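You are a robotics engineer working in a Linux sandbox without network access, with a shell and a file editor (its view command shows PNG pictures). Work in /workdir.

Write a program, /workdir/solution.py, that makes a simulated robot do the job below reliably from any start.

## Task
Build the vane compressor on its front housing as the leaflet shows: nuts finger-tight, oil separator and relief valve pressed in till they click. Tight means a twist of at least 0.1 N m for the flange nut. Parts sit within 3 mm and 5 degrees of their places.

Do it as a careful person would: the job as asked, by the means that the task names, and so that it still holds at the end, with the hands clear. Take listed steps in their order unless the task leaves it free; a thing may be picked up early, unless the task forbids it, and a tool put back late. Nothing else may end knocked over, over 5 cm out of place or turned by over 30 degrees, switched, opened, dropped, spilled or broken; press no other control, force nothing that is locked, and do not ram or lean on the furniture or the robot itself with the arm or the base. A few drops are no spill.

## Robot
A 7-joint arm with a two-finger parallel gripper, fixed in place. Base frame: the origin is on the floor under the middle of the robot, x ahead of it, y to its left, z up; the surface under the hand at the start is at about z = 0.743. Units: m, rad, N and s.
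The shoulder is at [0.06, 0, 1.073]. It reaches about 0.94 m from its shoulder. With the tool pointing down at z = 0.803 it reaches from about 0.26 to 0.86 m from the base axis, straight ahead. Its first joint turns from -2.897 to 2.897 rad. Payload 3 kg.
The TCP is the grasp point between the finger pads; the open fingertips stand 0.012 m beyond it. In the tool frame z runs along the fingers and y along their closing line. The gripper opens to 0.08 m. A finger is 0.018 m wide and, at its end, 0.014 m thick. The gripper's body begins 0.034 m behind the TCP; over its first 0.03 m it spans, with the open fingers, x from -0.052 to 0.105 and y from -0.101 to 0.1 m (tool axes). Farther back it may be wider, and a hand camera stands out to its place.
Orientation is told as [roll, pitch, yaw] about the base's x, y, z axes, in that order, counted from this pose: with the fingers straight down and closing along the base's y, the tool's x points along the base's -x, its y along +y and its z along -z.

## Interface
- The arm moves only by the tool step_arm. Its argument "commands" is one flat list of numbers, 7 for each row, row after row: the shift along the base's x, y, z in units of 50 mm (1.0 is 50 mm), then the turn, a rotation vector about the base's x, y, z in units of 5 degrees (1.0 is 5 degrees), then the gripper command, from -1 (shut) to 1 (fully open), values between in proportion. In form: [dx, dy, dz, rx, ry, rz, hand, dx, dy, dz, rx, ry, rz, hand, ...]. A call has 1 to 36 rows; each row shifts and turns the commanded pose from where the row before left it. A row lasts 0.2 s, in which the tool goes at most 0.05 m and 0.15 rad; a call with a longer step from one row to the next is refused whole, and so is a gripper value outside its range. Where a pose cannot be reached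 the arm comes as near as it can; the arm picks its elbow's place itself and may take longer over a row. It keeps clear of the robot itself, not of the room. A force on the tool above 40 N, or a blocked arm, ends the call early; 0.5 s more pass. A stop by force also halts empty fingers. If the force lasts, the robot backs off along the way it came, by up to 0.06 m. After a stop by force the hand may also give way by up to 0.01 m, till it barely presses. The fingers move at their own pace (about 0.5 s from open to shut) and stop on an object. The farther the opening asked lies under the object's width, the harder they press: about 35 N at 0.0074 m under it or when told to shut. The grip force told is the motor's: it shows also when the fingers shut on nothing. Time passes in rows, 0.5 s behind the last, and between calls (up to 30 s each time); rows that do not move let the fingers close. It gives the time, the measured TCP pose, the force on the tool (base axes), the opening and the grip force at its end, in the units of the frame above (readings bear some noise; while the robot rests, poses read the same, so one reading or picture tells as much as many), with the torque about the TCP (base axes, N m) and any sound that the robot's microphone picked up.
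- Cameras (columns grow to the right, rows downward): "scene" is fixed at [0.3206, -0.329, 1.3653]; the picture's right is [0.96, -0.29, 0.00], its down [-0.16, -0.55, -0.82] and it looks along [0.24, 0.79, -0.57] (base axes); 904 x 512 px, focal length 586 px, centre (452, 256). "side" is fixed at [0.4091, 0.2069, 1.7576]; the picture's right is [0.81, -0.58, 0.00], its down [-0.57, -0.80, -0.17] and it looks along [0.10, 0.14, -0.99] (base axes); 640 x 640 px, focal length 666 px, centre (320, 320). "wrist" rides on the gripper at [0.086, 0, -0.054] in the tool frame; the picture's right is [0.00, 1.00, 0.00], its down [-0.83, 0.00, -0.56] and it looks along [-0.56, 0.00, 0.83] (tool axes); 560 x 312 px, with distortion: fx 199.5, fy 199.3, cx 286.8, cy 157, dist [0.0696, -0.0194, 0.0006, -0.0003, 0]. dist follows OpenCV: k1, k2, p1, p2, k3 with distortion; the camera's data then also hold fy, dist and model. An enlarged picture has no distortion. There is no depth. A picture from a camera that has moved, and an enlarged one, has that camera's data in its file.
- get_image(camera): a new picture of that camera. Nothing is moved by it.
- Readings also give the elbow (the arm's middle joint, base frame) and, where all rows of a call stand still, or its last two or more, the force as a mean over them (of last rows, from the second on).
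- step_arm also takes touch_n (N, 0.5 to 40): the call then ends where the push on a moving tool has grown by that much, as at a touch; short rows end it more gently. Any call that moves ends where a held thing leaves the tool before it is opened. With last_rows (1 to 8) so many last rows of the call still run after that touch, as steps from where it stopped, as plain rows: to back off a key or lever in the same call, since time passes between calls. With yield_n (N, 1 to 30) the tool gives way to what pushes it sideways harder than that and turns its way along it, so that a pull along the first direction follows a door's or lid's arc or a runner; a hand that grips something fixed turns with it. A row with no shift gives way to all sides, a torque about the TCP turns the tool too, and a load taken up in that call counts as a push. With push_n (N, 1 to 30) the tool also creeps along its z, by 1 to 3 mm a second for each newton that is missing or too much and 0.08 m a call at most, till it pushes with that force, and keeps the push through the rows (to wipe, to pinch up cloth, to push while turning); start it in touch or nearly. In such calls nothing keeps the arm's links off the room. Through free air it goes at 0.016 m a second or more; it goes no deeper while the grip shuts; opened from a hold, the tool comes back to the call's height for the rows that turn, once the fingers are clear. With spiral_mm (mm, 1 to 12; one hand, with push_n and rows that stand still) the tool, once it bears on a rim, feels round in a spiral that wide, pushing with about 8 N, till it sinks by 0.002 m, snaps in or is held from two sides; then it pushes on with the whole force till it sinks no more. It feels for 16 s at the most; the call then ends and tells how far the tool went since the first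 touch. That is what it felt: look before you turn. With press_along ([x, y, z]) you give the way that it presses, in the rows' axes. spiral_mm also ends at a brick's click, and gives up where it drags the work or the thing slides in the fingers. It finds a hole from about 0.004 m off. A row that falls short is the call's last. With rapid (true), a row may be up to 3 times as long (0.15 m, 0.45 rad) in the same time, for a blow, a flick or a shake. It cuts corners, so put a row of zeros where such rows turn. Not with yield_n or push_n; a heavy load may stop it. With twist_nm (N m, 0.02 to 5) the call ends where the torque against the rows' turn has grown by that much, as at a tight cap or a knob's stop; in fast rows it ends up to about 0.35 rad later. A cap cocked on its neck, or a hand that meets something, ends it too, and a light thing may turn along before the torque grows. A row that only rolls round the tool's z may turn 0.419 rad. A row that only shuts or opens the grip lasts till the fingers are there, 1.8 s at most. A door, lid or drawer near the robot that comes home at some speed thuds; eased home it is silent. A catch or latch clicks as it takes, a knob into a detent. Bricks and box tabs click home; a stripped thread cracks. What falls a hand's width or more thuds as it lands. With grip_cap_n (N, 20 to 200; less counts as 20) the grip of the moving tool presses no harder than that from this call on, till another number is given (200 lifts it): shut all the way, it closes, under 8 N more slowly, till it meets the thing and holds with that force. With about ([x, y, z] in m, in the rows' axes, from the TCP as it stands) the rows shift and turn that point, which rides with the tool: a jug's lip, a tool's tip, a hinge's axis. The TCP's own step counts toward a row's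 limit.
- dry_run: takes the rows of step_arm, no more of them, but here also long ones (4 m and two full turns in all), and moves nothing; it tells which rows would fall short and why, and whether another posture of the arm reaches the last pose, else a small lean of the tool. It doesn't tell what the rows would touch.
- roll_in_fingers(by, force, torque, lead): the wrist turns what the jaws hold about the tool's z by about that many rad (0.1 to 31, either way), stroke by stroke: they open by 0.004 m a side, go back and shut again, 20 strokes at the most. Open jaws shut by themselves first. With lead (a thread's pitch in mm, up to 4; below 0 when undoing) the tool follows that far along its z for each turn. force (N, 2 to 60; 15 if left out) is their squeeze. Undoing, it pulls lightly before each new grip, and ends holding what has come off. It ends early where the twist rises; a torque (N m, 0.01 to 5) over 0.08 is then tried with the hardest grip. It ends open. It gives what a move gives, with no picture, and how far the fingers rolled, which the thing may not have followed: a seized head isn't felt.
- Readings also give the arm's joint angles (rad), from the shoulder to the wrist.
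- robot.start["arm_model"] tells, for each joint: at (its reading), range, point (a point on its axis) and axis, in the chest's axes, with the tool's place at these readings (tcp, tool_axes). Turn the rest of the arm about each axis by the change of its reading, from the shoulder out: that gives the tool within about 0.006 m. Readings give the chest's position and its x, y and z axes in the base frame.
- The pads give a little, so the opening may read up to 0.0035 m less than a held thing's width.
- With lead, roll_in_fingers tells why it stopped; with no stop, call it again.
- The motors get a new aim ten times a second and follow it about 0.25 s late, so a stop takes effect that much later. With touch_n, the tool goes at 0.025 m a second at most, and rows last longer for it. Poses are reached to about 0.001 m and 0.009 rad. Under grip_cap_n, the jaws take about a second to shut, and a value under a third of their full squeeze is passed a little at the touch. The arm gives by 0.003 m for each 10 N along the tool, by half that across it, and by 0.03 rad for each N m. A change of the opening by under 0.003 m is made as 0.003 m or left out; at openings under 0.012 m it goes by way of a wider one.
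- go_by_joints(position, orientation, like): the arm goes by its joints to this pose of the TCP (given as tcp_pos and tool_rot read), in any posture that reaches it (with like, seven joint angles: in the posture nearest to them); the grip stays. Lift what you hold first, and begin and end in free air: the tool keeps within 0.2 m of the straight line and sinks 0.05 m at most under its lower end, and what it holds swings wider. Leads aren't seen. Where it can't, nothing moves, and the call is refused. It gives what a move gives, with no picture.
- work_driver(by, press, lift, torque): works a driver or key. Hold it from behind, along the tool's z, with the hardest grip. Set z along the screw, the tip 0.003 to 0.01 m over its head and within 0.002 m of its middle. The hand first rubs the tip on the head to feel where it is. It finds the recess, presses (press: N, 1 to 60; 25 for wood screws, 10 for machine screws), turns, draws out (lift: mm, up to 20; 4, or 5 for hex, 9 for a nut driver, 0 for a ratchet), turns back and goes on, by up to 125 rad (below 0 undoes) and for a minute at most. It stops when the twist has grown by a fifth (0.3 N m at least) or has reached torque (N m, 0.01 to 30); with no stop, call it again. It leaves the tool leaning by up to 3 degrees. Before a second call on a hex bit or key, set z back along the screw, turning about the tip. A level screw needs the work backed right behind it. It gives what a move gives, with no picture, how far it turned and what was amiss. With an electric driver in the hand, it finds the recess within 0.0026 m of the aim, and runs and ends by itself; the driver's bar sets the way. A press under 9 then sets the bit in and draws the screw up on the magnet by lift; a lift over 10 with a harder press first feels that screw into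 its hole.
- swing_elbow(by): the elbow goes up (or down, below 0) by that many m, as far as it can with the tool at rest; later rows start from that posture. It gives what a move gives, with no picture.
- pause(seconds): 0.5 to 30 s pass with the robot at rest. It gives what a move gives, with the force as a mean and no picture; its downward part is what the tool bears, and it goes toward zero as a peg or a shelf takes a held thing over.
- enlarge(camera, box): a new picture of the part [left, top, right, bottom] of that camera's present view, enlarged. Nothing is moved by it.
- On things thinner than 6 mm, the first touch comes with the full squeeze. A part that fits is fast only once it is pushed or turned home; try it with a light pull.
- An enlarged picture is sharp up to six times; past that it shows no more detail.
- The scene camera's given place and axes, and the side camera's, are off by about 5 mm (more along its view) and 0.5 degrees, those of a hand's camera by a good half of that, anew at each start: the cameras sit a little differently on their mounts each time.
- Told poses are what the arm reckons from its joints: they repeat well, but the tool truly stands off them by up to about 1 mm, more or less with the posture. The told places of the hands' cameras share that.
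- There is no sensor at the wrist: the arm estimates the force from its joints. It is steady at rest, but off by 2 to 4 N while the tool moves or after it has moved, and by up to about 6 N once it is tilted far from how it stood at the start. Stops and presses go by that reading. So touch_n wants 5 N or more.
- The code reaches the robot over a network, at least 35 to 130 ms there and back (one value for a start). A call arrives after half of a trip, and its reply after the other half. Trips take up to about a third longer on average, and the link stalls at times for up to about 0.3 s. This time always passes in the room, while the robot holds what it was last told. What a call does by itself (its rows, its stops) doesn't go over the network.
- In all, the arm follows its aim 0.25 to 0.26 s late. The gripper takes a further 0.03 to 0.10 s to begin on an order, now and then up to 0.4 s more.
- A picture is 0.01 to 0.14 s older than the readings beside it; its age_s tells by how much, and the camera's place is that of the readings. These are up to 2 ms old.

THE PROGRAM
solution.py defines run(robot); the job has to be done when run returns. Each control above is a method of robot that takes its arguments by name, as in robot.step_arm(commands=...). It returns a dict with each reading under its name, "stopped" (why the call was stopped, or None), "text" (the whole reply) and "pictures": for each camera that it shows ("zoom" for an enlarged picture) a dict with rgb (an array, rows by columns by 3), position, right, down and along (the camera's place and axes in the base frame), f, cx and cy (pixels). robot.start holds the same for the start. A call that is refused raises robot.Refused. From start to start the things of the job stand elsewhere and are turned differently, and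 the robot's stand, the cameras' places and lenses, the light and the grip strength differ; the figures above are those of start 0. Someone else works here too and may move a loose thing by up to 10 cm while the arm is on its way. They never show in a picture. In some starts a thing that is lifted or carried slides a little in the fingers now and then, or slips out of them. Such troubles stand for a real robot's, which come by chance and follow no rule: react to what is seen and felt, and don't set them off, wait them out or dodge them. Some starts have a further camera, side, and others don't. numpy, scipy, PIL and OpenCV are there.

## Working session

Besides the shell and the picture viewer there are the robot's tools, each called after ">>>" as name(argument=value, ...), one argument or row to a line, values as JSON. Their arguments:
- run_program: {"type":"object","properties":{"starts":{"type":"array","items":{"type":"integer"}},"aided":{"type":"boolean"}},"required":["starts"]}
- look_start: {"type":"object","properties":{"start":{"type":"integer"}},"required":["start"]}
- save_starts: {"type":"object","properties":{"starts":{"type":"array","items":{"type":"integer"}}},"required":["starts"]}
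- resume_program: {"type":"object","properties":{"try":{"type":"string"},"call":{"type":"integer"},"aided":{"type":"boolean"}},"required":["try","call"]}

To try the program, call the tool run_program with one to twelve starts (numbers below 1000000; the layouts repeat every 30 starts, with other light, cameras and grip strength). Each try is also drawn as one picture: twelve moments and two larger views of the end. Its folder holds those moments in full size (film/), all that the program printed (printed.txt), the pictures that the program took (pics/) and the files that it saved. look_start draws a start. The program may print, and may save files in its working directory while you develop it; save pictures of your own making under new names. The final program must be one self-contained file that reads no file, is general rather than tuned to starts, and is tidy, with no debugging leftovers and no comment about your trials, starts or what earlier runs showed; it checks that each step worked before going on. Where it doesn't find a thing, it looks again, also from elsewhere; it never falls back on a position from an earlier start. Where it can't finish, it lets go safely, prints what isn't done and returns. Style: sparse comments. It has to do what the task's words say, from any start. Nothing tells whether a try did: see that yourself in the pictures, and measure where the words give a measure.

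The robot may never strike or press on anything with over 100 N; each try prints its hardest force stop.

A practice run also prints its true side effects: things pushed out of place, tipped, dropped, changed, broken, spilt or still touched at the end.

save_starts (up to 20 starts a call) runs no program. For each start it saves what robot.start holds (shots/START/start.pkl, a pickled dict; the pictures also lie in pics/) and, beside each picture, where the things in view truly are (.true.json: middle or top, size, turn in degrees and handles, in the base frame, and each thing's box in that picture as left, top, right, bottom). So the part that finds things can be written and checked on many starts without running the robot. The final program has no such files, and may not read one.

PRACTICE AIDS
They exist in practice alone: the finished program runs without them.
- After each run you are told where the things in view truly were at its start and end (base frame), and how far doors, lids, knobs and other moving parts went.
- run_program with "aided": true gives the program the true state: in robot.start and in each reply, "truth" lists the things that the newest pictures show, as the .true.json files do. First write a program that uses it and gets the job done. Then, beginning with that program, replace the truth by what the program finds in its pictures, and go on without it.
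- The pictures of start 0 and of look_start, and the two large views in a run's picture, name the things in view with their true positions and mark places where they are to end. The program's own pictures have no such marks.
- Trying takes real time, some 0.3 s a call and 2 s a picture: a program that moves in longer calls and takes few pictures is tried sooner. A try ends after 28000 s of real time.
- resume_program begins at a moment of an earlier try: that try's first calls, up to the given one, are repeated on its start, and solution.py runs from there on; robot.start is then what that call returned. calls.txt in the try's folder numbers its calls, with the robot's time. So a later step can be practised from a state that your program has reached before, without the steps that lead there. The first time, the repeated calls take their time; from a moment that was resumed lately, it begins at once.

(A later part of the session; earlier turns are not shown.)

```bash
cd /workdir && cat src/c_vision.py src/d_arm.py
```

```text
# ---------------------------------------------------------------- vision

RESTING = np.array([30, 30, 0.01, 1e-5, 1e-5, 1.0])
LEVEL = np.array([30, 30, 20, 1e-5, 1e-5, 1.0])
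LOOSE = np.array([30, 30, 8, 0.3, 0.3, 1.0])
FIXED = np.full(6, 1e-5)
BINS = 8
BEECH = np.array([160.0, 122, 76])


class Camera:
    """What sets a camera apart: mount corrects its told pose, gain its colours."""

    def __init__(self, picture):
        self.mount = np.eye(4)
        pixels = np.asarray(picture['rgb'], float).reshape(-1, 3)
        wood = pixels[(pixels[:, 0] > 1.4 * pixels[:, 2]) & (pixels[:, 1] > 40)]
        self.gain = BEECH / np.median(wood, axis=0) if len(wood) > 2000 else np.ones(3)


class View:
    """One undistorted picture; screens are (shape, pose) pairs that stand in its way."""

    def __init__(self, picture, camera, screens=()):
        self.camera = camera
        self.rgb = (picture['rgb'] * camera.gain).astype(np.float32)
        self.told = shift(*np.array(picture['position']) * 1000)
        axes = np.column_stack([picture[k] for k in ('right', 'down', 'along')])
        self.told[:3, :3] = Rotation.from_matrix(axes).as_matrix()
        self.f, self.centre = picture['f'], np.array([picture['cx'], picture['cy']]) - 0.5
        self.extent = np.array(self.rgb.shape[1::-1])
        self.screens = list(screens)
        self.layer_cache = {}

    @property
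    def pose(self):
        return self.told @ self.camera.mount

    @property
    def eye(self):
        return self.pose[:3, 3]

    def project(self, points):
        q = apply(inv(self.pose), points)
        return q[..., :2] / np.maximum(q[..., 2:], 1) * self.f + self.centre

    def shows(self, pixels, margin=2):
        return ((pixels > margin) & (pixels < self.extent - 1 - margin)).all(-1)

    def at_height(self, pixel, z):
        ray = self.pose[:3, :3] @ np.append((pixel - self.centre) / self.f, 1)
        return self.eye + ray * (z - self.eye[2]) / min(ray[2], -1e-3)

    def pixel_size(self, point):
        return max(apply(inv(self.pose), point)[2], 1) / self.f

    @cached_property
    def gradients(self):
        return structure(self.rgb, 0.8)

    @cached_property
    def paints(self):
        return paint_maps(cv2.GaussianBlur(self.rgb, (0, 0), 0.7))

    @cached_property
    def wood(self):
        size = int(self.f / 25) | 1
        return cv2.morphologyEx((self.paints[WOOD] > 0.5).astype(np.uint8), cv2.MORPH_OPEN, np.ones((size, size)))

    def stray_paint(self, paint, screens):
        """Where the picture shows this paint on none of the known things."""
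        known = np.zeros(self.rgb.shape[:2], np.uint8)
        patches = [(shape.skin[shape.skin[:, 6] == paint, :3], pose) for shape, pose in screens]
        for points, pose in patches + [(shape.feelers, pose) for shape, pose in self.screens]:
            if len(points):
                cv2.fillConvexPoly(known, cv2.convexHull(self.project(apply(pose, points)).astype(np.int32)), 1)
        return cv2.GaussianBlur(self.paints[paint] * (1 - 0.75 * cv2.dilate(known, np.ones((5, 5)))), (0, 0), 1.5)

    def layers(self, level):
        """Edge maps by direction, then paint maps, of the picture shrunk by sqrt(2) ** level."""
        if level not in self.layer_cache:
            scale = 2 ** (-level / 2)
            rgb = cv2.resize(self.rgb, None, fx=scale, fy=scale, interpolation=cv2.INTER_AREA)
            tensor = structure(rgb, 0.5)
            maps = np.array([edge_strength(tensor, polar(1, np.pi * k / BINS)) for k in range(BINS)], np.float32)
            maps = np.array([cv2.GaussianBlur(m / (m + 5), (0, 0), 0.6) for m in maps])
            maps -= 0.5 * np.roll(maps, BINS // 2, 0)
            self.layer_cache[level] = np.concatenate([maps, paint_maps(rgb)])
        return self.layer_cache[level]

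    def features(self, shape, pose, screens=None):
        """Edge and skin samples of a shape that this view can see, in the shape's frame."""
        eye = apply(inv(pose), self.eye)
        edges, skin = shape.aspect(eye)
        rays = unit(skin[:, :3] - eye)
        mirrored = rays - 2 * skin[:, 3:6] * (rays * skin[:, 3:6]).sum(1, keepdims=True)
        # Steel looks grey only where it mirrors the ceiling.
        skin = skin[(skin[:, 6] != STEEL) | (mirrored @ pose[2, :3] > 0.2)]
        if screens is not None:
            points = apply(pose, np.vstack([outline(edges, eye), skin[:, :3]]))
            points += unit(self.eye - points) * 1.5
            seen = self.shows(self.project(points))
            for other, where in self.screens + list(screens):
                seen[seen] = ~other.hides(apply(inv(where), points[seen]), apply(inv(where), self.eye))
            edges, skin = edges[seen[:len(edges)]], skin[seen[len(edges):]]
        return edges, skin

    def trace(self, edges, pose):
        """Points, pixels and pixel normals of edge samples."""
        points = apply(pose, outline(edges, apply(inv(pose), self.eye)))
        pixels = self.project(points)
        along = unit(self.project(points + 0.1 * edges[:, 3:6] @ pose[:3, :3].T) - pixels)
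        return points, pixels, along[:, ::-1] * [1, -1]

    def probe(self, pixels, normals, spread):
        """Offset to the picture's edges near each pixel, and how well they agree with it."""
        steps = np.arange(-np.ceil(5 * spread) - 1, np.ceil(5 * spread) + 2) / 2
        at = (pixels[:, None] + normals[:, None] * steps[:, None]).astype(np.float32)
        tensor = cv2.remap(self.gradients, at[..., 0], at[..., 1], cv2.INTER_CUBIC)
        g = edge_strength(tensor, normals[:, None])
        left, mid, right = g[:, :-2], g[:, 1:-1], g[:, 2:]
        offset = steps[1:-1] + np.clip(0.25 * (right - left) / np.maximum(2 * mid - left - right, 1e-3), -1, 1)
        weight = (mid > left) * (mid >= right) * mid ** 2 / (mid ** 2 + 9) * np.exp(-0.5 * (offset / spread) ** 2)
        pull = weight ** 2 * np.sqrt(mid)
        return (pull * offset).sum(1) / (pull.sum(1) + 1e-9), weight.max(1)


def structure(rgb, blur):
    image = cv2.GaussianBlur(np.sqrt(rgb + 6) * 16, (0, 0), blur)
    gx, gy = (cv2.Scharr(image, -1, *d, scale=1 / 32) for d in ((1, 0), (0, 1)))
    return np.dstack([(gx * gx).sum(2), (gx * gy).sum(2), (gy * gy).sum(2)])


def edge_strength(tensor, normal):
    xx, xy, yy = np.moveaxis(tensor, -1, 0)
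    across = xx * normal[..., 0] ** 2 + 2 * xy * normal[..., 0] * normal[..., 1] + yy * normal[..., 1] ** 2
    return np.sqrt(np.maximum(across - 3 * abs(xx + yy - across), 0))


def paint_maps(rgb):
    r, g, b = np.moveaxis(np.log(rgb + 6), -1, 0)
    value, warm, red = rgb.max(2), r - b, r - g
    grey = ramp(warm, 0.55, 0.35) * ramp(warm, -0.7, -0.45)
    return np.array([
        grey * ramp(value, 30, 50),
        ramp(value, 75, 50) * ramp(abs(warm), 0.8, 0.5),
        ramp(red, 0.7, 1.0) * ramp(g - b, 0.7, 0.4),
        ramp(g - b, 0.7, 0.95) * ramp(red, -0.1, 0.05),
        ramp(warm, -0.5, -0.9),
        grey * ramp(value, 60, 90),
        ramp(warm, 0.35, 0.5) * ramp(g - b, 0.95, 0.8) * ramp(red, 0.6, 0.5) * ramp(red, 0.08, 0.16)
        * ramp(value, 35, 50)], np.float32)


def refine(shape, pose, views, slack=RESTING, frame=np.eye(4), screens=(), spread=1.5, camera=None):
    """Draws the shape onto the pictures' edges. slack: how far it may shift and turn, in the axes of frame."""
    axes = frame[:3, :3]
    prior = 1 / np.r_[slack, [3, 3, 4, 0.01, 0.01, 0.01]] ** 2
    moved = np.zeros(12)
    for k, width in enumerate(np.r_[np.geomspace(spread, 0.25, 9), 0.2, 0.2]):
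        if k % 4 == 0:
            samples = [view.features(shape, pose, screens)[0] for view in views]
        pivot = apply(pose, shape.middle)
        normal, rhs = np.diag(prior), -prior * moved
        for view, edges in zip(views, samples):
            if len(edges) < 5:
                continue
            points, pixels, normals = view.trace(edges, pose)
            sigma = np.clip(width / view.pixel_size(pivot), 0.8, 16)
            offset, weight = view.probe(pixels, normals, sigma)
            q = apply(inv(view.pose), points)
            in_camera = np.c_[normals, -(normals * q[:, :2]).sum(1) / q[:, 2]] * view.f / q[:, 2:]
            in_base = in_camera @ view.pose[:3, :3].T
            jacobian = np.c_[in_base @ axes, np.cross(points - pivot, in_base) @ axes,
                             np.c_[-in_camera, np.cross(in_camera, q)] * (camera is not None)]
            weight = weight * edges[:, 7] / sigma ** 2
            normal += jacobian.T @ (jacobian * weight[:, None])
            rhs += jacobian.T @ (offset * weight)
        step = np.linalg.solve(normal, rhs)
        moved += step
        pose = shift(*pivot + axes @ step[:3]) @ turn(axes @ step[3:6]) @ shift(*-pivot) @ pose
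        if camera:
            camera.mount = camera.mount @ shift(*step[6:9]) @ turn(step[9:])
    return pose


def evidence(shape, pose, views, screens=()):
    """Shares of the shape's edges and paint that the pictures confirm, and the share of it in sight."""
    sums = np.zeros(5)
    for view in views:
        edges, skin = view.features(shape, pose, screens)
        sums[4] += view.features(shape, pose)[0][:, 7].sum()
        if len(edges):
            _, pixels, normals = view.trace(edges, pose)
            spread = np.clip(0.22 / view.pixel_size(apply(pose, shape.middle)), 0.8, 8)
            sums[:2] += view.probe(pixels, normals, spread)[1] @ edges[:, 7], edges[:, 7].sum()
        u, v = np.round(view.project(apply(pose, skin[:, :3]))).astype(int).T
        sums[2:4] += view.paints[skin[:, 6].astype(int), v, u].sum(), len(skin)
    return sums[0] / (sums[1] + 3), sums[2] / (sums[3] + 0.5), sums[1] / (sums[4] + 1)


def match(shape, pose, views, screens=()):
    edges, paint, _ = evidence(shape, pose, views, screens)
    return edges * (0.3 + 0.7 * ramp(paint, 0.1, 0.6))


def bare_share(points, views, screens=()):
    """For each point, the share of pictures that show the bare table there; a half where none shows it."""
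    bare, seen = np.zeros((2, len(points)))
    for view in views:
        pixels = view.project(points)
        shown = view.shows(pixels)
        for shape, pose in view.screens + list(screens):
            shown[shown] = ~shape.hides(apply(inv(pose), points[shown]), apply(inv(pose), view.eye))
        u, v = np.round(pixels[shown]).astype(int).T
        bare[shown] += view.wood[v, u]
        seen += shown
    return (bare + 0.1) / (seen + 0.2)


def scan(shape, view, stances, around, reach, keep=4):
    """Slides the shape, in each stance (a pose over the origin), across the picture; best poses first."""
    height = np.mean([apply(s, shape.middle)[2] for s in stances])
    middle = view.at_height(view.extent / 2, height)
    wanted = np.clip(shape.size / 45, 0.55, 6.0)
    level = max(0, round(2 * np.log2(wanted / view.pixel_size(middle))))
    scale = 2 ** (-level / 2)
    half = int(np.clip(min(0.05, 9 / shape.size) * view.f * scale, 3, 16))
    pad = 2 * half + 1
    layers = np.pad(view.layers(level), ((0, 0), (pad, pad), (pad, pad)))
    _, rows, columns = layers.shape
    slides = lattice(*[np.arange(-half, half + 1)] * 2)
    offsets = slides @ [1, columns]
    stances = [s for k in range(4) for s in stances[k::4]]
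    found = []
    for pixel in lattice(*[np.arange(half, n * scale + half, pad) / scale for n in view.extent]):
        spot = view.at_height(pixel, height)
        size = view.pixel_size(spot) / scale
        if norm(spot[:2] - around[:2]) > reach + 2 * half * size:
            continue
        u, v = (pixel * scale).astype(int) + pad
        r = int(half + 0.5 * shape.size / size)
        if layers[BINS + shape.paint, max(v - r, 0):v + r, max(u - r, 0):u + r].sum() < 0.03 * (shape.size / size) ** 2:
            continue
        best, top = [], 0
        for count, stance in enumerate(stances):
            if count > 3 + len(stances) / 4 and top < 0.3:
                break
            centre = apply(stance, shape.middle)
            pose = shift(*view.at_height(pixel, centre[2]) - centre) @ stance
            edges, skin = view.features(shape, pose)
            edges, skin = edges[::len(edges) // 130 + 1], skin[:30]
            _, pixels, normals = view.trace(edges, pose)
            layer = np.r_[np.round(heading(normals.T) / np.pi * BINS) % BINS, BINS + skin[:, 6]]
            pixels = np.vstack([pixels, view.project(apply(pose, skin[:, :3]))])
            cells = np.clip(np.round((pixels + 0.5) * scale - 0.5) + pad, half, [columns - half - 1, rows - half - 1])
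            index = (layer * rows * columns + cells @ [1, columns]).astype(int)
            weights = np.r_[edges[:, 7] / (edges[:, 7].sum() + 1), np.full(len(skin), 0.3 / (len(skin) + 1))]
            scores = weights.astype(np.float32) @ layers.take(index[:, None] + offsets)
            k = scores.argmax()
            top = max(top, scores[k])
            spot = view.at_height(pixel + slides[k] / scale, centre[2])
            if norm(spot[:2] - around[:2]) < reach:
                best.append((scores[k], spot, shift(*spot - centre) @ stance))
        found += sorted(best, key=lambda c: -c[0])[:6]
    chosen = []
    for score, spot, pose in sorted(found, key=lambda c: -c[0]):
        if len(chosen) < keep and score > 0.22 and all(
                norm(spot - s) > 0.3 * shape.size or norm(between(pose, p)) > 0.6 for s, p in chosen):
            chosen.append((spot, pose))
    return [pose for _, pose in chosen]


def headings(shape, stance, fold=1):
    """The stance at every heading that looks different."""
    span = np.ptp(apply(stance, shape.skin[:300, :3])[:, :2], axis=0).max()
    count = int(np.ceil(min(60, span * 1.5) / fold)) if fold else 1
    return [spin(2 * np.pi * k / count / max(fold, 1)) @ stance for k in range(count)]


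def upright(shape, z):
    return headings(shape, shift(z=z), shape.fold)


def best_of(scored):
    return max(scored, key=lambda c: c[0], default=(0, None))


def detect(shape, view, stances, around, reach, slack=RESTING, screens=(), keep=4):
    """Scored poses of the shape in one picture, best first."""
    poses = [refine(shape, p, [view], slack, screens=screens, spread=max(1.0, shape.size / 35))
             for p in scan(shape, view, stances, around, reach, keep)]
    return sorted(((match(shape, p, [view], screens), p) for p in poses), key=lambda c: -c[0])


def detect_askew(shape, views, spots, screens):
    """Scored poses, at any slant near one of the spots, in which the shape covers stray paint of its colour."""
    maps = [view.stray_paint(shape.paint, screens) for view in views]
    samples = shape.skin[shape.skin[:, 6] == shape.paint][:50, :3]
    middle, random = samples.mean(0), np.random.default_rng(0)

    def cover(points):
        total, count = np.zeros((2, *points.shape[:-1]))
        for view, stray in zip(views, maps):
            pixels = view.project(points)
            shown = view.shows(pixels)
            u, v = np.round(pixels[shown]).astype(int).T
            total[shown] += stray[v, u]
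            count += shown
        return total / (count + 0.5)

    votes, found = cover(spots), []
    while votes.max() > 0.5 and len(found) < 30:
        spot = spots[votes.argmax()]
        votes[norm(spots - spot, axis=1) < 0.7 * shape.size] = 0
        turns, places = Rotation.random(60, random_state=0).as_matrix(), np.tile(spot, (60, 1))
        scores = np.zeros(60)
        for step in np.geomspace(6, 0.5, 150):
            new_turns = Rotation.from_rotvec(random.normal(0, step / 20, (60, 3))).as_matrix() @ turns
            new_places = places + random.normal(0, step / 2, (60, 3))
            new = cover((samples - middle) @ new_turns.transpose(0, 2, 1) + new_places[:, None]).mean(1)
            better = new > scores
            turns[better], places[better], scores[better] = new_turns[better], new_places[better], new[better]
        for k in np.argsort(-scores)[:5]:
            pose = shift(*places[k]) @ turn(Rotation.from_matrix(turns[k]).as_rotvec()) @ shift(*-middle)
            pose = refine(shape, pose, views, LOOSE, screens=screens, spread=2.5)
            found.append((match(shape, pose, views, screens), pose))
    return found


# ---------------------------------------------------------------- arm

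DOWN = np.diag([-1.0, 1, -1, 1])
SHOULDER = np.array([60.0, 0, 1073])
WRIST_CAMERA = np.array([[0, -0.827, -0.562, 85], [1, 0, 0, 0], [0, -0.562, 0.827, -55], [0, 0, 0, 1]])
MID_TWIST, TWIST_RANGE = 0.8, 2.7
STIFFNESS = 3.4


class Setback(Exception):
    """A step went wrong and may be tried again."""


class Slipped(Setback):
    """The part is not where it should be."""


class Blocked(Setback):
    """The robot ended a move early."""


class Unfinished(Exception):
    """The job cannot go on."""


def tool_pose(point, yaw, lean=np.zeros(3)):
    return shift(*point) @ turn(lean) @ spin(yaw) @ DOWN


def posture(tool):
    """The tool's lean, the arm's azimuth and the wrist's twist against it."""
    lean = swing(-EZ, tool[:3, 2])
    azimuth = heading(apply(tool, -207 * EZ) - SHOULDER)
    yaw = heading(-(turn(-lean) @ tool)[:3, 0])
    return lean, azimuth, wrap(yaw - azimuth - MID_TWIST) + MID_TWIST


def wrist_of(tool, lean, azimuth):
    return apply(tool, -207 * EZ) - apply(turn(lean), polar(88, azimuth))


def forearm(tool):
    wrist = wrist_of(tool, *posture(tool)[:2])
    back = SHOULDER - wrist
    bend = np.arccos(np.clip((back @ back + 393 ** 2 - 327 ** 2) / (2 * 393 * norm(back)), -1, 1))
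    return shift(*wrist) @ spin(heading(back)) @ turn(-EY * (np.arcsin(unit(back)[2]) + 0.7 * bend))


def strain(tool):
    """0 where the arm is at ease, over 1 where it cannot hold the pose."""
    lean, azimuth, twist = posture(tool)
    wrist = wrist_of(tool, lean, azimuth) - SHOULDER
    sideways = abs(lean @ polar(1, azimuth))
    return max(0, (norm(wrist) - 674) / 40, (260 - norm(wrist[:2])) / 80,
               (abs(twist - MID_TWIST) + 0.5 * sideways - TWIST_RANGE) / 0.3 + 1)


def glide(a, b, step, turn_step=0.13, eased=True):
    """Poses from a to b, turning the wrist the way that its joint allows."""
    (lean_a, *yaw_a), (lean_b, *yaw_b) = posture(a), posture(b)
    yaw_a, yaw_b = sum(yaw_a), sum(yaw_b)
    need = max(norm(b[:3, 3] - a[:3, 3]) / step, (abs(yaw_b - yaw_a) + norm(lean_b - lean_a)) / turn_step)
    speeds = np.ones(max(1, int(np.ceil(need))))
    if eased and need > 0.6:
        speeds = np.r_[0.4, speeds, 0.3]
    return [tool_pose(a[:3, 3] + s * (b[:3, 3] - a[:3, 3]), yaw_a + s * (yaw_b - yaw_a),
                      lean_a + s * (lean_b - lean_a)) for s in np.cumsum(speeds) / speeds.sum()]


class Arm:
    """The robot's moves. aim is the commanded pose; grasp is the tool's pose in the frame of the held thing."""

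    def __init__(self, robot, bench):
        self.robot, self.bench, self.reading = robot, bench, robot.start
        self.aim, self.opening = self.pose, self.gap
        self.camera = self.held = self.grasp = None
        self.held_gap = 0.0
        self.clicks = 0
        self.out_of_reach = []

    @property
    def pose(self):
        rotation = Rotation.from_euler('xyz', self.reading['tool_rot']).as_rotvec()
        return shift(*np.array(self.reading['tcp_pos']) * 1000) @ turn(rotation) @ DOWN

    @property
    def gap(self):
        return self.reading['finger_gap'] * 1000

    @property
    def force(self):
        return np.array(self.reading['ft_force'])

    @property
    def load_pose(self):
        return self.pose @ inv(self.grasp)

    def rows(self, start, poses):
        hand = float(np.clip(self.opening / 40 - 1, -1, 1))
        return [float(v) for a, b in zip([start] + poses, poses)
                for v in (*(b[:3, 3] - a[:3, 3]) / 50, *between(a, b) / (5 * DEG), hand)]

    def can_follow(self, poses):
        if all(strain(p) < 0.2 and norm(posture(p)[0]) < 0.2 for p in poses):
            return True
        try:
            reply = self.robot.dry_run(commands=self.rows(self.aim, poses[::-max(2, len(poses) // 30 + 1)][::-1]))
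        except self.robot.Refused:
            note('dry run refused')  #DBG
            return False
        if 'would fall short' in reply: note('dry', reply['text'][:200], desc(poses[-1]), np.array(posture(poses[-1])[0]), posture(poses[-1])[1:], strain(poses[-1]))  #DBG
        return 'would fall short' not in reply

    def reaches(self, tool):
        if not self.can_follow(glide(self.aim, shift(z=40) @ tool, 40, 0.2, False) + [tool]):
            self.out_of_reach.append(tool)
        return not self.fails_at(tool)

    def fails_at(self, tool):
        return any(norm(tool[:3, 3] - p[:3, 3]) < 30 and norm(between(tool, p)) < 0.15 for p in self.out_of_reach)

    def take(self, reading):
        self.reading = reading
        self.clicks += any(sound in str(reading.get('heard')) for sound in ('click', 'snap'))
        if reading.get('heard'): note('heard', reading['heard'])  #DBG

    def follow(self, poses, **options):
        """Runs one row for each pose; True if a touch ended it."""
        for k in range(0, len(poses), 36):
            start, batch = self.aim, poses[k:k + 36]
            self.take(self.robot.step_arm(commands=self.rows(start, batch), **options))
            why = self.reading['stopped'] or ''
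            touched = 'as was asked' in why
            if touched:
                way = unit(batch[-1][:3, 3] - start[:3, 3])
                self.aim = shift(*way * (way @ (self.pose[:3, 3] - batch[-1][:3, 3]))) @ batch[-1]
            else:
                self.aim = self.pose if why else batch[-1]
            if self.held and ('left the tool' in why or self.gap < 0.4 * self.held_gap):
                raise Slipped(f'the {self.held.shape.name} slipped out of the fingers')
            if touched:
                return True
            if why:
                raise Blocked(why)
        return False

    def move(self, goal, step=40, **options):
        return self.follow(glide(self.aim, goal, step, eased=not options), **options)

    def nudge(self, vector, step=15, **options):
        return self.move(shift(*vector) @ self.aim, step, **options)

    def travel(self, goal, opening=None):
        """Goes up, across and down to the goal; the fingers take the new opening once they are up."""
        opening = self.opening if opening is None else opening
        for ascent, rest in self.bench.routes(self.aim, goal, self.gap if self.held else opening, self.held, self.grasp):
            if self.can_follow(ascent + rest):
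                if opening != self.opening:
                    self.follow(ascent)
                    self.opening, ascent = opening, []
                self.follow(ascent + rest)
                if norm(self.pose[:3, 3] - goal[:3, 3]) > 3 or norm(between(self.pose, goal)) > 0.02:
                    note('off course', (self.pose - goal)[:3, 3], between(self.pose, goal))  #DBG
                    self.aim = self.pose
                    self.move(goal, 15)
                return
        raise Setback('no free way for the arm')

    def settle(self, goal, point=np.zeros(3), tolerance=0.6, tries=4):
        """Steers till a point that rides with the tool is where the goal pose has it."""
        self.follow(glide(self.aim, goal, 12) + [goal])
        for k in range(tries):
            miss, twist = apply(goal, point) - apply(self.pose, point), between(self.pose, goal)
            twist *= norm(twist) > 0.009
            if norm(miss * [1, 1, 0.6]) < tolerance + 0.06 * k and not twist.any():
                break
            miss -= np.cross(twist, goal[:3, :3] @ point)
            self.aim = placed(turn(-0.8 * twist) @ self.aim, self.aim[:3, 3] - 0.75 * miss)
            self.follow([goal] * 2)
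        note('  settled', k, apply(self.pose, point) - apply(goal, point), between(goal, self.pose) * 100)  #DBG

    def press(self, force):
        """Pushes down, giving way sideways, till the tool stands under the force or a part clicks; returns that pose."""
        bias, top, clicks = self.force * [1, 1, 0], self.pose[2, 3], self.clicks
        reached, still = self.pose, False
        for _ in range(16):
            load = self.force - bias
            note('  press', round(reached[2, 3] - top, 1), round(reached[2, 3] - self.aim[2, 3], 1), self.force, round(self.gap, 1))  #DBG
            if still and (load[2] > force - 2 or self.clicks > clicks) or reached[2, 3] < top - 45:
                break
            down = np.clip((force - load[2]) / STIFFNESS, still, 5)
            step = np.append(np.clip(load[:2] * 0.12, -1, 1), -down)
            try:
                self.follow([shift(*step * share) @ self.aim for share in (0.35, 0.7, 1)])
            except Blocked:
                return min(reached, self.pose, key=lambda p: p[2, 3])
            reached, still = self.pose, reached[2, 3] - self.pose[2, 3] < 0.2
        self.move(placed(self.aim, self.pose[:3, 3]), 6)
        return reached

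    def feel_in(self):
        with suppress(Blocked):
            self.follow([self.aim] * 2, push_n=8, spiral_mm=3, press_along=[0, 0, -1])
        note('spiral', self.reading['text'][-330:])  #DBG
        self.aim = self.pose

    def grip(self, opening):
        self.opening = opening
        self.follow([self.aim])

    def roll(self, angle, opening):
        """Sets the jaws, then turns about the tool's own axis."""
        self.opening = opening
        self.follow([self.aim @ spin(a) for a in np.linspace(0, angle, int(abs(angle) / 0.415) + 2)])

    def look(self, point, radius):
        """A wrist picture of the ball round a point."""
        q = apply(inv(self.pose @ WRIST_CAMERA), point)
        ray = q[:2] / max(q[2], 20)
        spread = min(ray @ ray, 2)
        centre = ray * 199.5 * (1 + 0.07 * spread - 0.02 * spread ** 2) + [287, 157]
        half = np.clip(radius / max(q[2], 20) * 210, 26, 156) * np.array([560 / 312, 1])
        centre = np.clip(centre, half, [560, 312] - half)
        box = [int(round(v)) for v in (*centre - half, *centre + half)]
        picture = self.robot.enlarge(camera='wrist', box=box)['pictures']['zoom']
        self.camera = self.camera or Camera(picture)
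        return View(picture, self.camera, fingers(self.pose, self.gap))
```

```bash
cd /workdir && cat src/e_bench.py src/f_survey.py
```

```text
# ---------------------------------------------------------------- bench

AMPLE = 10.0


class Thing:
    """loose: still to be fitted; slack: still to be pressed or screwed home once it is on its seat."""

    def __init__(self, shape, pose, loose=True):
        self.shape, self.pose, self.loose = shape, pose, loose
        self.slack = shape in (BEARING, NUT, VALVE, SEPARATOR)
        self.setbacks = 0

    @property
    def centre(self):
        return apply(self.pose, self.shape.middle)


def nearest_twin(shape, pose, like):
    """The pose that looks the same and is turned least from another."""
    pose = min((pose @ twin for twin in shape.twins()), key=lambda p: -np.trace(p[:3, :3].T @ like[:3, :3]))
    return pose if shape.fold else pose @ spin(between(pose, like) @ pose[:3, 2])


def spacing(a, pose_a, b, pose_b, limit=AMPLE):
    if norm(apply(pose_a, a.middle) - apply(pose_b, b.middle)) > a.radius + b.radius + limit:
        return limit
    relative = inv(pose_b) @ pose_a
    return a.nearest(apply(inv(relative), b.feelers), b.nearest(apply(relative, a.feelers), limit))


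class Bench:
    """What is known to stand where."""

    def __init__(self):
        self.table = 743.0
        self.things = []
        self.clutter = np.zeros((0, 3))

    def add(self, shape, pose, loose=True):
        self.things.append(Thing(shape, pose, loose))
        self.explain_clutter(self.things[-1])
        return self.things[-1]

    def explain_clutter(self, thing):
        feet = apply(inv(thing.pose), self.clutter * [1, 1, 0] + EZ * (self.table + 5))
        self.clutter = self.clutter[thing.shape.distance(feet) > 28]

    def loose(self, shape):
        return [t for t in self.things if t.shape is shape and t.loose]

    def others(self, *skip):
        return [(t.shape, t.pose) for t in self.things if t not in skip]

    def room(self, shape, pose, skip=(), limit=AMPLE):
        room = min(shape.lowest(pose) - self.table, limit)
        for other, where in self.others(*skip):
            if room > 0:
                room = spacing(shape, pose, other, where, room)
        return room

    def clutter_room(self, tool, gap):
        bodies = [(HAND, tool)] + fingers(tool, gap)
        return min(shape.nearest(apply(inv(pose), self.clutter), 30) for shape, pose in bodies)

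    def hand_room(self, tool, gap, skip=()):
        """Least free space round the hand; its body has to keep more than its fingers."""
        room = self.room(HAND, tool, skip, 1.5 * AMPLE) / 1.5
        for shape, pose in fingers(tool, gap):
            if room > 0:
                room = self.room(shape, pose, skip, room)
        if room > 0 and tool[2, 2] > -0.97:
            room = self.room(FOREARM, forearm(tool), skip, room + 10) - 10
        return room

    def routes(self, start, goal, gap, held=None, grasp=None):
        """Free paths over everything on the table, as the poses of the way up and those of the rest."""
        def lowest(tool):
            bodies = [(HAND, tool)] + fingers(tool, gap) + ([(held.shape, tool @ inv(grasp))] if held else [])
            return min(shape.lowest(pose) for shape, pose in bodies)

        def room(tool):
            space = self.hand_room(tool, gap, [held])
            return self.room(held.shape, tool @ inv(grasp), [held], space) if held else space

        far = norm(goal[:2, 3] - start[:2, 3]) > 60
        hang = max(p[2, 3] - lowest(p) for p in [start] + glide(start, goal, 200, 0.3))
        base = max(start[2, 3], goal[2, 3], self.table + hang + 135 if far else 0)
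        need = min(AMPLE, room(goal), max(room(start), 3)) - 1.5
        most = max(1, strain(start), strain(goal)) + 0.1
        step = 30 if held else 45
        for rise, pull in [(0, 0), (25, 0), (50, 0), (25, 70), (90, 0), (70, 140), (150, 70)]:
            corners = [placed(p, [*p[:2, 3], base + rise]) for p in (start, goal)]
            if pull:
                corners[1:1] = [shift(*polar(-pull, heading(p[:3, 3]))) @ p for p in corners]
            legs = [(a, b) for a, b in zip([start] + corners, corners + [goal]) if not np.allclose(a, b, atol=1e-3)]
            checked = [p for a, b in legs if a is not start for p in glide(a, b, 22, 0.2, False)]
            if all(strain(p) < most and room(p) > need for p in checked):
                yield ([p for a, b in legs if a is start for p in glide(a, b, step)],
                       [p for a, b in legs if a is not start for p in glide(a, b, step)] + [goal])

    def viewpoints(self, point, distance, yaw, skip=()):
        """Tool poses that show a point to the wrist camera, those near a wanted yaw first."""
        outward = -polar(1, heading(point - SHOULDER) + np.pi / 2)
        target = apply(WRIST_CAMERA, distance * unit(np.array([0, -0.25, 1])))
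        options = []
        for swerve, lean, back in itertools.product(np.arange(-6, 6) * 30 * DEG, (0, 0.15, 0.3, 0.5), (0, 40, 90)):
            tool = tool_pose(point, yaw + swerve, outward * lean) @ shift(*-target - back * EZ)
            if strain(tool) < 0.9:
                options.append((abs(swerve) + 2 * lean + back / 60, tool))
        for _, tool in sorted(options, key=lambda o: o[0]):
            if (self.hand_room(tool, 80) > 9 and self.clutter_room(tool, 80) > 20
                    and self.in_sight(point, tool, skip)):
                yield tool

    def in_sight(self, point, tool, skip=()):
        eye = apply(tool, WRIST_CAMERA[:3, 3])
        spot = (point + 12 * unit(eye - point))[None]
        return not any(shape.hides(apply(inv(pose), spot), apply(inv(pose), eye))[0] for shape, pose in self.others(*skip))


# ---------------------------------------------------------------- survey

SCATTERED = {PLATE: 1, CYLINDER: 1, ROTOR: 1, BEARING: 2, NUT: 4, SLEEVE: 2}
SWEEP = [(x, y) for k, x in enumerate((-300, -110, 80, 270, 450)) for y in (-240, -80, 70)[::1 if k % 2 else -1]]
CLUTTER_HEIGHT = 105
ON_SIDE, ON_HEAD = turn(EY * 90 * DEG), turn(EY * np.pi)
# Ways in which a part can lie, each with the number of headings that look alike.
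FALLEN = {
    BEARING: [(ON_SIDE, 2)],
    SLEEVE: [(ON_SIDE, 2)],
    VANE: [(turn(EX * 90 * DEG), 2), (ON_SIDE, 2)],
    NUT: [(turn(EY * 97 * DEG) @ spin(30 * DEG), 1), (ON_HEAD, 6)],
    VALVE: [(ON_SIDE, 1), (ON_HEAD, 6)],
    SEPARATOR: [(ON_SIDE, 1), (ON_HEAD, 0)],
    ROTOR: [(ON_SIDE @ spin(k * 24 * DEG), 1) for k in range(3)]}


def resting_stances(shape, height):
    return [stance for pose, fold in [(np.eye(4), shape.fold)] + FALLEN.get(shape, [])
            for stance in headings(shape, shift(z=height - shape.lowest(pose)) @ pose, fold)]


class Survey:
    """Finds things with the cameras and enters them in the bench."""

    def __init__(self, arm, bench):
        self.arm, self.bench = arm, bench
        self.housing = self.tray = None
        self.views = []

    def on_table(self, x, y):
        return apply(self.housing.pose, [x, y, -FACE_HEIGHT])

    def stand_over(self, point, distance, swerve=0.0, skip=()):
        yaw = heading(self.housing.pose[:3, 1]) + swerve
        for tool in itertools.islice(self.bench.viewpoints(point, distance, yaw, skip), 4):
            try:
                self.arm.travel(tool, 80)
                return True
            except Setback:
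                continue
        return False

    def watch(self, point, radius, skip=(), distance=150):
        """Pictures of a point from ever other sides, beginning where the arm is if that shows it well."""
        sides = []
        for swerve in (None, 0, 1.6, -1.6, 3.1):
            if swerve is not None:
                side = heading(self.housing.pose[:3, 1]) + swerve
                if any(abs(wrap(side - s)) < 0.8 for s in sides) or not self.stand_over(point, distance, swerve, skip):
                    continue
            camera = self.arm.pose @ WRIST_CAMERA
            ray = point - camera[:3, 3]
            if swerve is not None or (0.6 < norm(ray) / distance < 1.4 and unit(ray)[2] < -0.6
                                      and unit(ray) @ camera[:3, 2] > 0.88 and self.bench.in_sight(point, self.arm.pose, skip)):
                sides.append(heading(-self.arm.pose[:3, 0]))
                yield self.arm.look(point, radius)

    def overviews(self):
        """Pictures of the fixed cameras, the later ones with the arm out of their way."""
        pictures = self.arm.robot.start['pictures']
        for rise in (0, 60, 60):
            if rise:
                self.arm.move(shift(z=rise) @ spin(0.4) @ self.arm.aim)
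            for name in ('scene', 'side'):
                if name in pictures:
                    picture = self.arm.robot.get_image(camera=name)['pictures'][name] if rise else pictures[name]
                    yield View(picture, Camera(picture))

    def take_stock(self):
        for scene in self.overviews():
            stances = upright(HOUSING, self.bench.table + FACE_HEIGHT)
            score, seen = best_of(detect(HOUSING, scene, stances, SHOULDER, 900, LEVEL))
            note('housing', round(score, 2), seen is not None and desc(seen))  #DBG
            if score > 0.4 and self.calibrate(seen):
                break
        else:
            raise Setback('the front housing is not in sight')
        scene.told = shift(*self.housing.pose[:3, 3] - seen[:3, 3]) @ scene.told
        refine(HOUSING, self.housing.pose, [scene], FIXED, spread=3, camera=scene.camera)
        candidates, close, sure = [], [], []
        for point, view in self.sweep(0):
            close.append(view)
            self.views += [view, self.arm.look(point, 900)]
            for shape in [s for s in SCATTERED if s not in sure]:
                found = detect(shape, view, upright(shape, self.bench.table), point, 150)
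                candidates += [(shape, pose) for score, pose in found if score > 0.35]
                if SCATTERED[shape] == 1 and best_of(found)[0] > 0.72:
                    sure.append(shape)
        self.bench.things = [self.housing]
        self.enter_fixtures(scene)
        self.enter_parts(candidates, close)
        self.enter_clutter()

    def calibrate(self, pose):
        """Measures the housing from all round and by touch, and with it the wrist camera's mount."""
        arm, bench = self.arm, self.bench
        bench.things = []
        self.housing = bench.add(HOUSING, pose, False)
        bench.add(LEAFLET, pose @ shift(0, 140, -FACE_HEIGHT), False)
        bench.table = pose[2, 3] - FACE_HEIGHT
        views = []
        for swerve, lean, distance in [(0, (0, 0), 200), (-95, (0, 0), 150), (-45, (0, -0.35), 150), (0, (0.4, 0), 160),
                                       (45, (0, 0.35), 150), (175, (0, 0), 150), (100, (0, 0), 150), (20, (0, 0), 320)]:
            target = apply(WRIST_CAMERA, distance * unit(np.array([0, -0.1, 1])))
            middle = apply(pose, 20 * EZ)
            for outward in (0, 0.1, 0.2, 0.3, 0.45):
                tool = tool_pose(middle, heading(pose[:3, 1]) + swerve * DEG, pose[:3, :2] @ np.add(lean, [outward, 0]))
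                tool = tool @ shift(*-target)
                while min(s.lowest(p) for s, p in fingers(tool, 80) + [(HAND, tool)]) < bench.table + 135:
                    tool = tool @ shift(*-5 * unit(target - WRIST_CAMERA[:3, 3]))
                if strain(tool) < 0.9 and bench.hand_room(tool, 80) > 9:
                    try:
                        arm.travel(tool, 80)
                    except Setback:
                        continue
                    views.append(arm.look(middle, 70))
                    break
            if len(views) == 1:
                stances = [shift(z=pose[2, 3] + z) @ spin(heading(pose[:3, 0]) + a + half)
                           for z, a, half in lattice(np.arange(-10, 11, 5), [-0.05, 0, 0.05], [0, np.pi])]
                score, pose = best_of(detect(HOUSING, views[0], stances, pose[:3, 3], 45, LEVEL))
                note('housing close', round(score, 2))  #DBG
                if score < 0.4:
                    return False
                self.housing.pose, bench.table = pose, pose[2, 3] - FACE_HEIGHT
        for spread in (4, 2, 1):
            pose = refine(HOUSING, pose, views, LEVEL, spread=spread, camera=arm.camera)
        note('calibrated', desc(pose), arm.camera.mount[:3, 3], between(np.eye(4), arm.camera.mount) * 100, np.array([match(HOUSING, pose, [v]) for v in views]))  #DBG
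        if match(HOUSING, pose, views) < 0.45:
            return False
        self.housing.pose = pose
        arm.travel(tool_pose(apply(pose, (FINGERTIP + 30) * EZ), heading(pose[:3, 1])), 0)
        views.append(arm.look(apply(pose, 10 * EZ), 60))
        arm.nudge(-24 * EZ)
        if arm.nudge(-12 * EZ, 1.2, touch_n=6):
            pose = placed(pose, [*pose[:2, 3], arm.pose[2, 3] - FINGERTIP])
        for spread in (2, 1, 0.6):
            pose = refine(HOUSING, pose, views, spread=spread, camera=arm.camera)
        note('touched', desc(pose), arm.camera.mount[:3, 3], between(np.eye(4), arm.camera.mount) * 100, np.array([match(HOUSING, pose, [v]) for v in views]))  #DBG
        note('   per view', np.array([(refine(HOUSING, pose, [v], LEVEL, spread=.7) - pose)[:3, 3] for v in views]).ravel().round(1))  #DBG
        self.housing.pose, bench.table = pose, pose[2, 3] - FACE_HEIGHT
        return True

    def sweep(self, swerve, offset=(0, 0)):
        for spot in SWEEP:
            point = self.on_table(*np.add(spot, offset))
            if self.stand_over(point, 290, swerve, self.bench.things):
                yield point, self.arm.look(point, 110)

    def enter_fixtures(self, scene):
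        housing, table = self.housing.pose, self.bench.table
        facing = [shift(z=table) @ spin(heading(housing[:3, 0]) + a * DEG) for a in range(-12, 13, 2)]
        self.enter_fixture(LEAFLET, scene, facing, self.on_table(0, 230), 250, lattice(np.arange(-200, 201, 10), [12], [0]))
        footprint = lattice(*[np.arange(-65, 66, 13)] * 2, [0])
        self.tray = self.enter_fixture(TRAY, scene, upright(TRAY, table), housing[:3, 3], 450, footprint)
        for shape, places in RACKED.items():
            for place in places:
                self.bench.add(shape, self.tray.pose @ shift(*place))

    def enter_fixture(self, shape, scene, stances, around, reach, footprint):
        screens, scored = self.bench.others(), []
        for view in [scene] + self.views[1::2]:
            for _, pose in detect(shape, view, stances, around, reach, keep=6)[:3]:
                for spread in (10, 3):
                    pose = refine(shape, pose, self.views, screens=screens, spread=spread)
                covered = 1 - bare_share(apply(pose, footprint), self.views).mean()
                scored.append((match(shape, pose, self.views, screens) * covered ** 2, pose))
            score, pose = best_of(scored)
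            note(shape.name, [round(float(s), 2) for s, _ in scored], pose is not None and desc(inv(self.housing.pose) @ pose))  #DBG
            if score > 0.35:
                return self.bench.add(shape, pose, False)
        raise Setback(f'the {shape.name} is not in sight')

    def is_free(self, shape, pose):
        middle = apply(pose, shape.middle)
        return (self.bench.room(shape, shift(z=3) @ pose) > -0.7
                and all(norm(t.centre - middle) > 10 for t in self.bench.things))

    def enter_parts(self, candidates, views):
        """Enters the best-confirmed of the (shape, pose) candidates, large parts first."""
        for large in (True, False):
            scored, screens = [], self.bench.others()
            for shape, pose in candidates:
                if (shape.size > 60) == large and self.is_free(shape, pose):
                    showing = [v for v in views if v.shows(v.project(apply(pose, shape.middle)), 10)]
                    fits = [(refine(shape, pose, [v], screens=screens), [v], screens) for v in showing]
                    sight = np.array([evidence(shape, *fit)[2] for fit in fits])
                    score = sight @ [match(shape, *fit) for fit in fits] / max(sight.sum(), 0.6)
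                    scored.append((score, shape, refine(shape, pose, showing, screens=screens)))
            for score, shape, pose in sorted(scored, key=lambda c: -c[0]):
                if score > 0.3 and self.is_free(shape, pose): note('   ', shape.name, round(score, 2), desc(inv(self.housing.pose) @ pose), len(self.bench.loose(shape)) < SCATTERED[shape])  #DBG
                if score > 0.4 and len(self.bench.loose(shape)) < SCATTERED[shape] and self.is_free(shape, pose):
                    self.bench.add(shape, pose)

    def enter_clutter(self):
        """Takes whatever else covers the table for as tall as a bottle."""
        ground = apply(self.housing.pose, lattice(np.arange(-500, 560, 7), np.arange(-400, 180, 7), [6 - FACE_HEIGHT]))
        feet = ground[bare_share(ground, self.views) < 0.3]
        feet = feet[bare_share(feet, self.views, self.bench.others()) < 0.3]
        self.bench.clutter = (feet[:, None] + np.linspace(0, CLUTTER_HEIGHT - 6, 6)[:, None] * EZ).reshape(-1, 3)
        for thing in self.bench.things:
            self.bench.explain_clutter(thing)

    def supports(self):
        """Tops on which a fallen part can lie, as (height, middle, radius)."""
        housing = self.housing.pose[:3, 3]
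        fitted = [t.shape for t in self.bench.things if not t.loose]
        deck = housing[2] + 40 * (CYLINDER in fitted) + 14 * (PLATE in fitted)
        return [(self.bench.table, housing, 2000), (self.bench.table + TRAY_TOP, self.tray.centre, 125),
                (self.bench.table + 10, housing, 95), (deck, housing, 52)]

    def suspects(self, shape, view, point, reach):
        screens, found = self.bench.others(), []
        for height, middle, radius in self.supports():
            if norm((middle - point)[:2]) < radius + reach:
                area = (point, reach) if reach < radius else (middle, radius)
                found += detect(shape, view, resting_stances(shape, height), *area, screens=screens, keep=10)
        for place in RACKED.get(shape, []):
            pose = refine(shape, self.tray.pose @ shift(*place), [view], screens=screens)
            found.append((match(shape, pose, [view], screens), pose))
        return self.plausible(shape, found, [view])

    def plausible(self, shape, found, views):
        """Those of the scored poses in which the shape rests on something and is in sight, best first."""
        return sorted((c for c in found if c[0] > 0.33 and self.is_free(shape, shift(z=2) @ c[1])
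                       and self.bench.room(shape, c[1]) < 4
                       and evidence(shape, c[1], views, self.bench.others())[2] > 0.4), key=lambda c: -c[0])

    def confirm(self, shape, pose):
        """Looks closely at a suspected part from two sides; its pose, or None."""
        screens, views = self.bench.others(), []
        suspect = self.bench.add(shape, pose)
        for view in itertools.islice(self.watch(suspect.centre, shape.radius + 12, [suspect], 130 + shape.size), 2):
            views.append(view)
            fits = [refine(shape, pose, views, slack, screens=screens, spread=spread)
                    for slack in (RESTING, LOOSE) for spread in (1, 3)]
            scored = [(match(shape, p, views, screens), p) for p in fits]
            score, pose = best_of(scored[:2] if best_of(scored[:2])[0] > 0.75 * best_of(scored)[0] else scored)
            note('  confirm', shape.name, np.array([match(shape, p, views, screens) for p in fits]), desc(inv(self.housing.pose) @ pose)); show(view, [(shape, pose)], screens, f'confirm {score:.2f}')  #DBG
            if score < 0.3:
                break
        self.bench.things.remove(suspect)
        return pose if views and score > 0.43 and self.is_free(shape, pose) else None

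    def search(self, shape, rounds):
        """Enters the first suspect that a close look confirms."""
        refuted = []
        for suspects in rounds:
            note('  suspects', [(round(float(s), 2), desc(inv(self.housing.pose) @ p)) for s, p in suspects[:4]])  #DBG
            for score, pose in suspects[:2]:
                middle = apply(pose, shape.middle)
                if all(norm(middle - spot) > 15 or score > earlier + 0.08 for earlier, spot in refuted):
                    pose = self.confirm(shape, pose)
                    if pose is not None:
                        return self.bench.add(shape, pose)
                    refuted.append((score, middle))
        return None

    def search_near(self, shape, point):
        point, views = np.array([*point[:2], self.bench.table]), []

        def rounds():
            for view in itertools.islice(self.watch(point, 120, self.bench.things, 270), 3):
                show(view, [], self.bench.others(), 'search')  #DBG
                views.append(view)
                yield self.suspects(shape, view, point, 150)

        part = self.search(shape, rounds())
        if part or shape.paint == STEEL:
            return part
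        spots = point + lattice(*[np.arange(-120, 121, 3)] * 2, np.arange(2, 135, 3))
        return self.search(shape, [self.plausible(shape, detect_askew(shape, views, spots, self.bench.others()), views)])

    def search_everywhere(self, shape):
        looks = itertools.chain(self.sweep(0), self.sweep(1.6, (-95, -70)), self.sweep(-1.2, (-95, 60)))
        return self.search(shape, (self.suspects(shape, view, point, 160) for point, view in looks))
```

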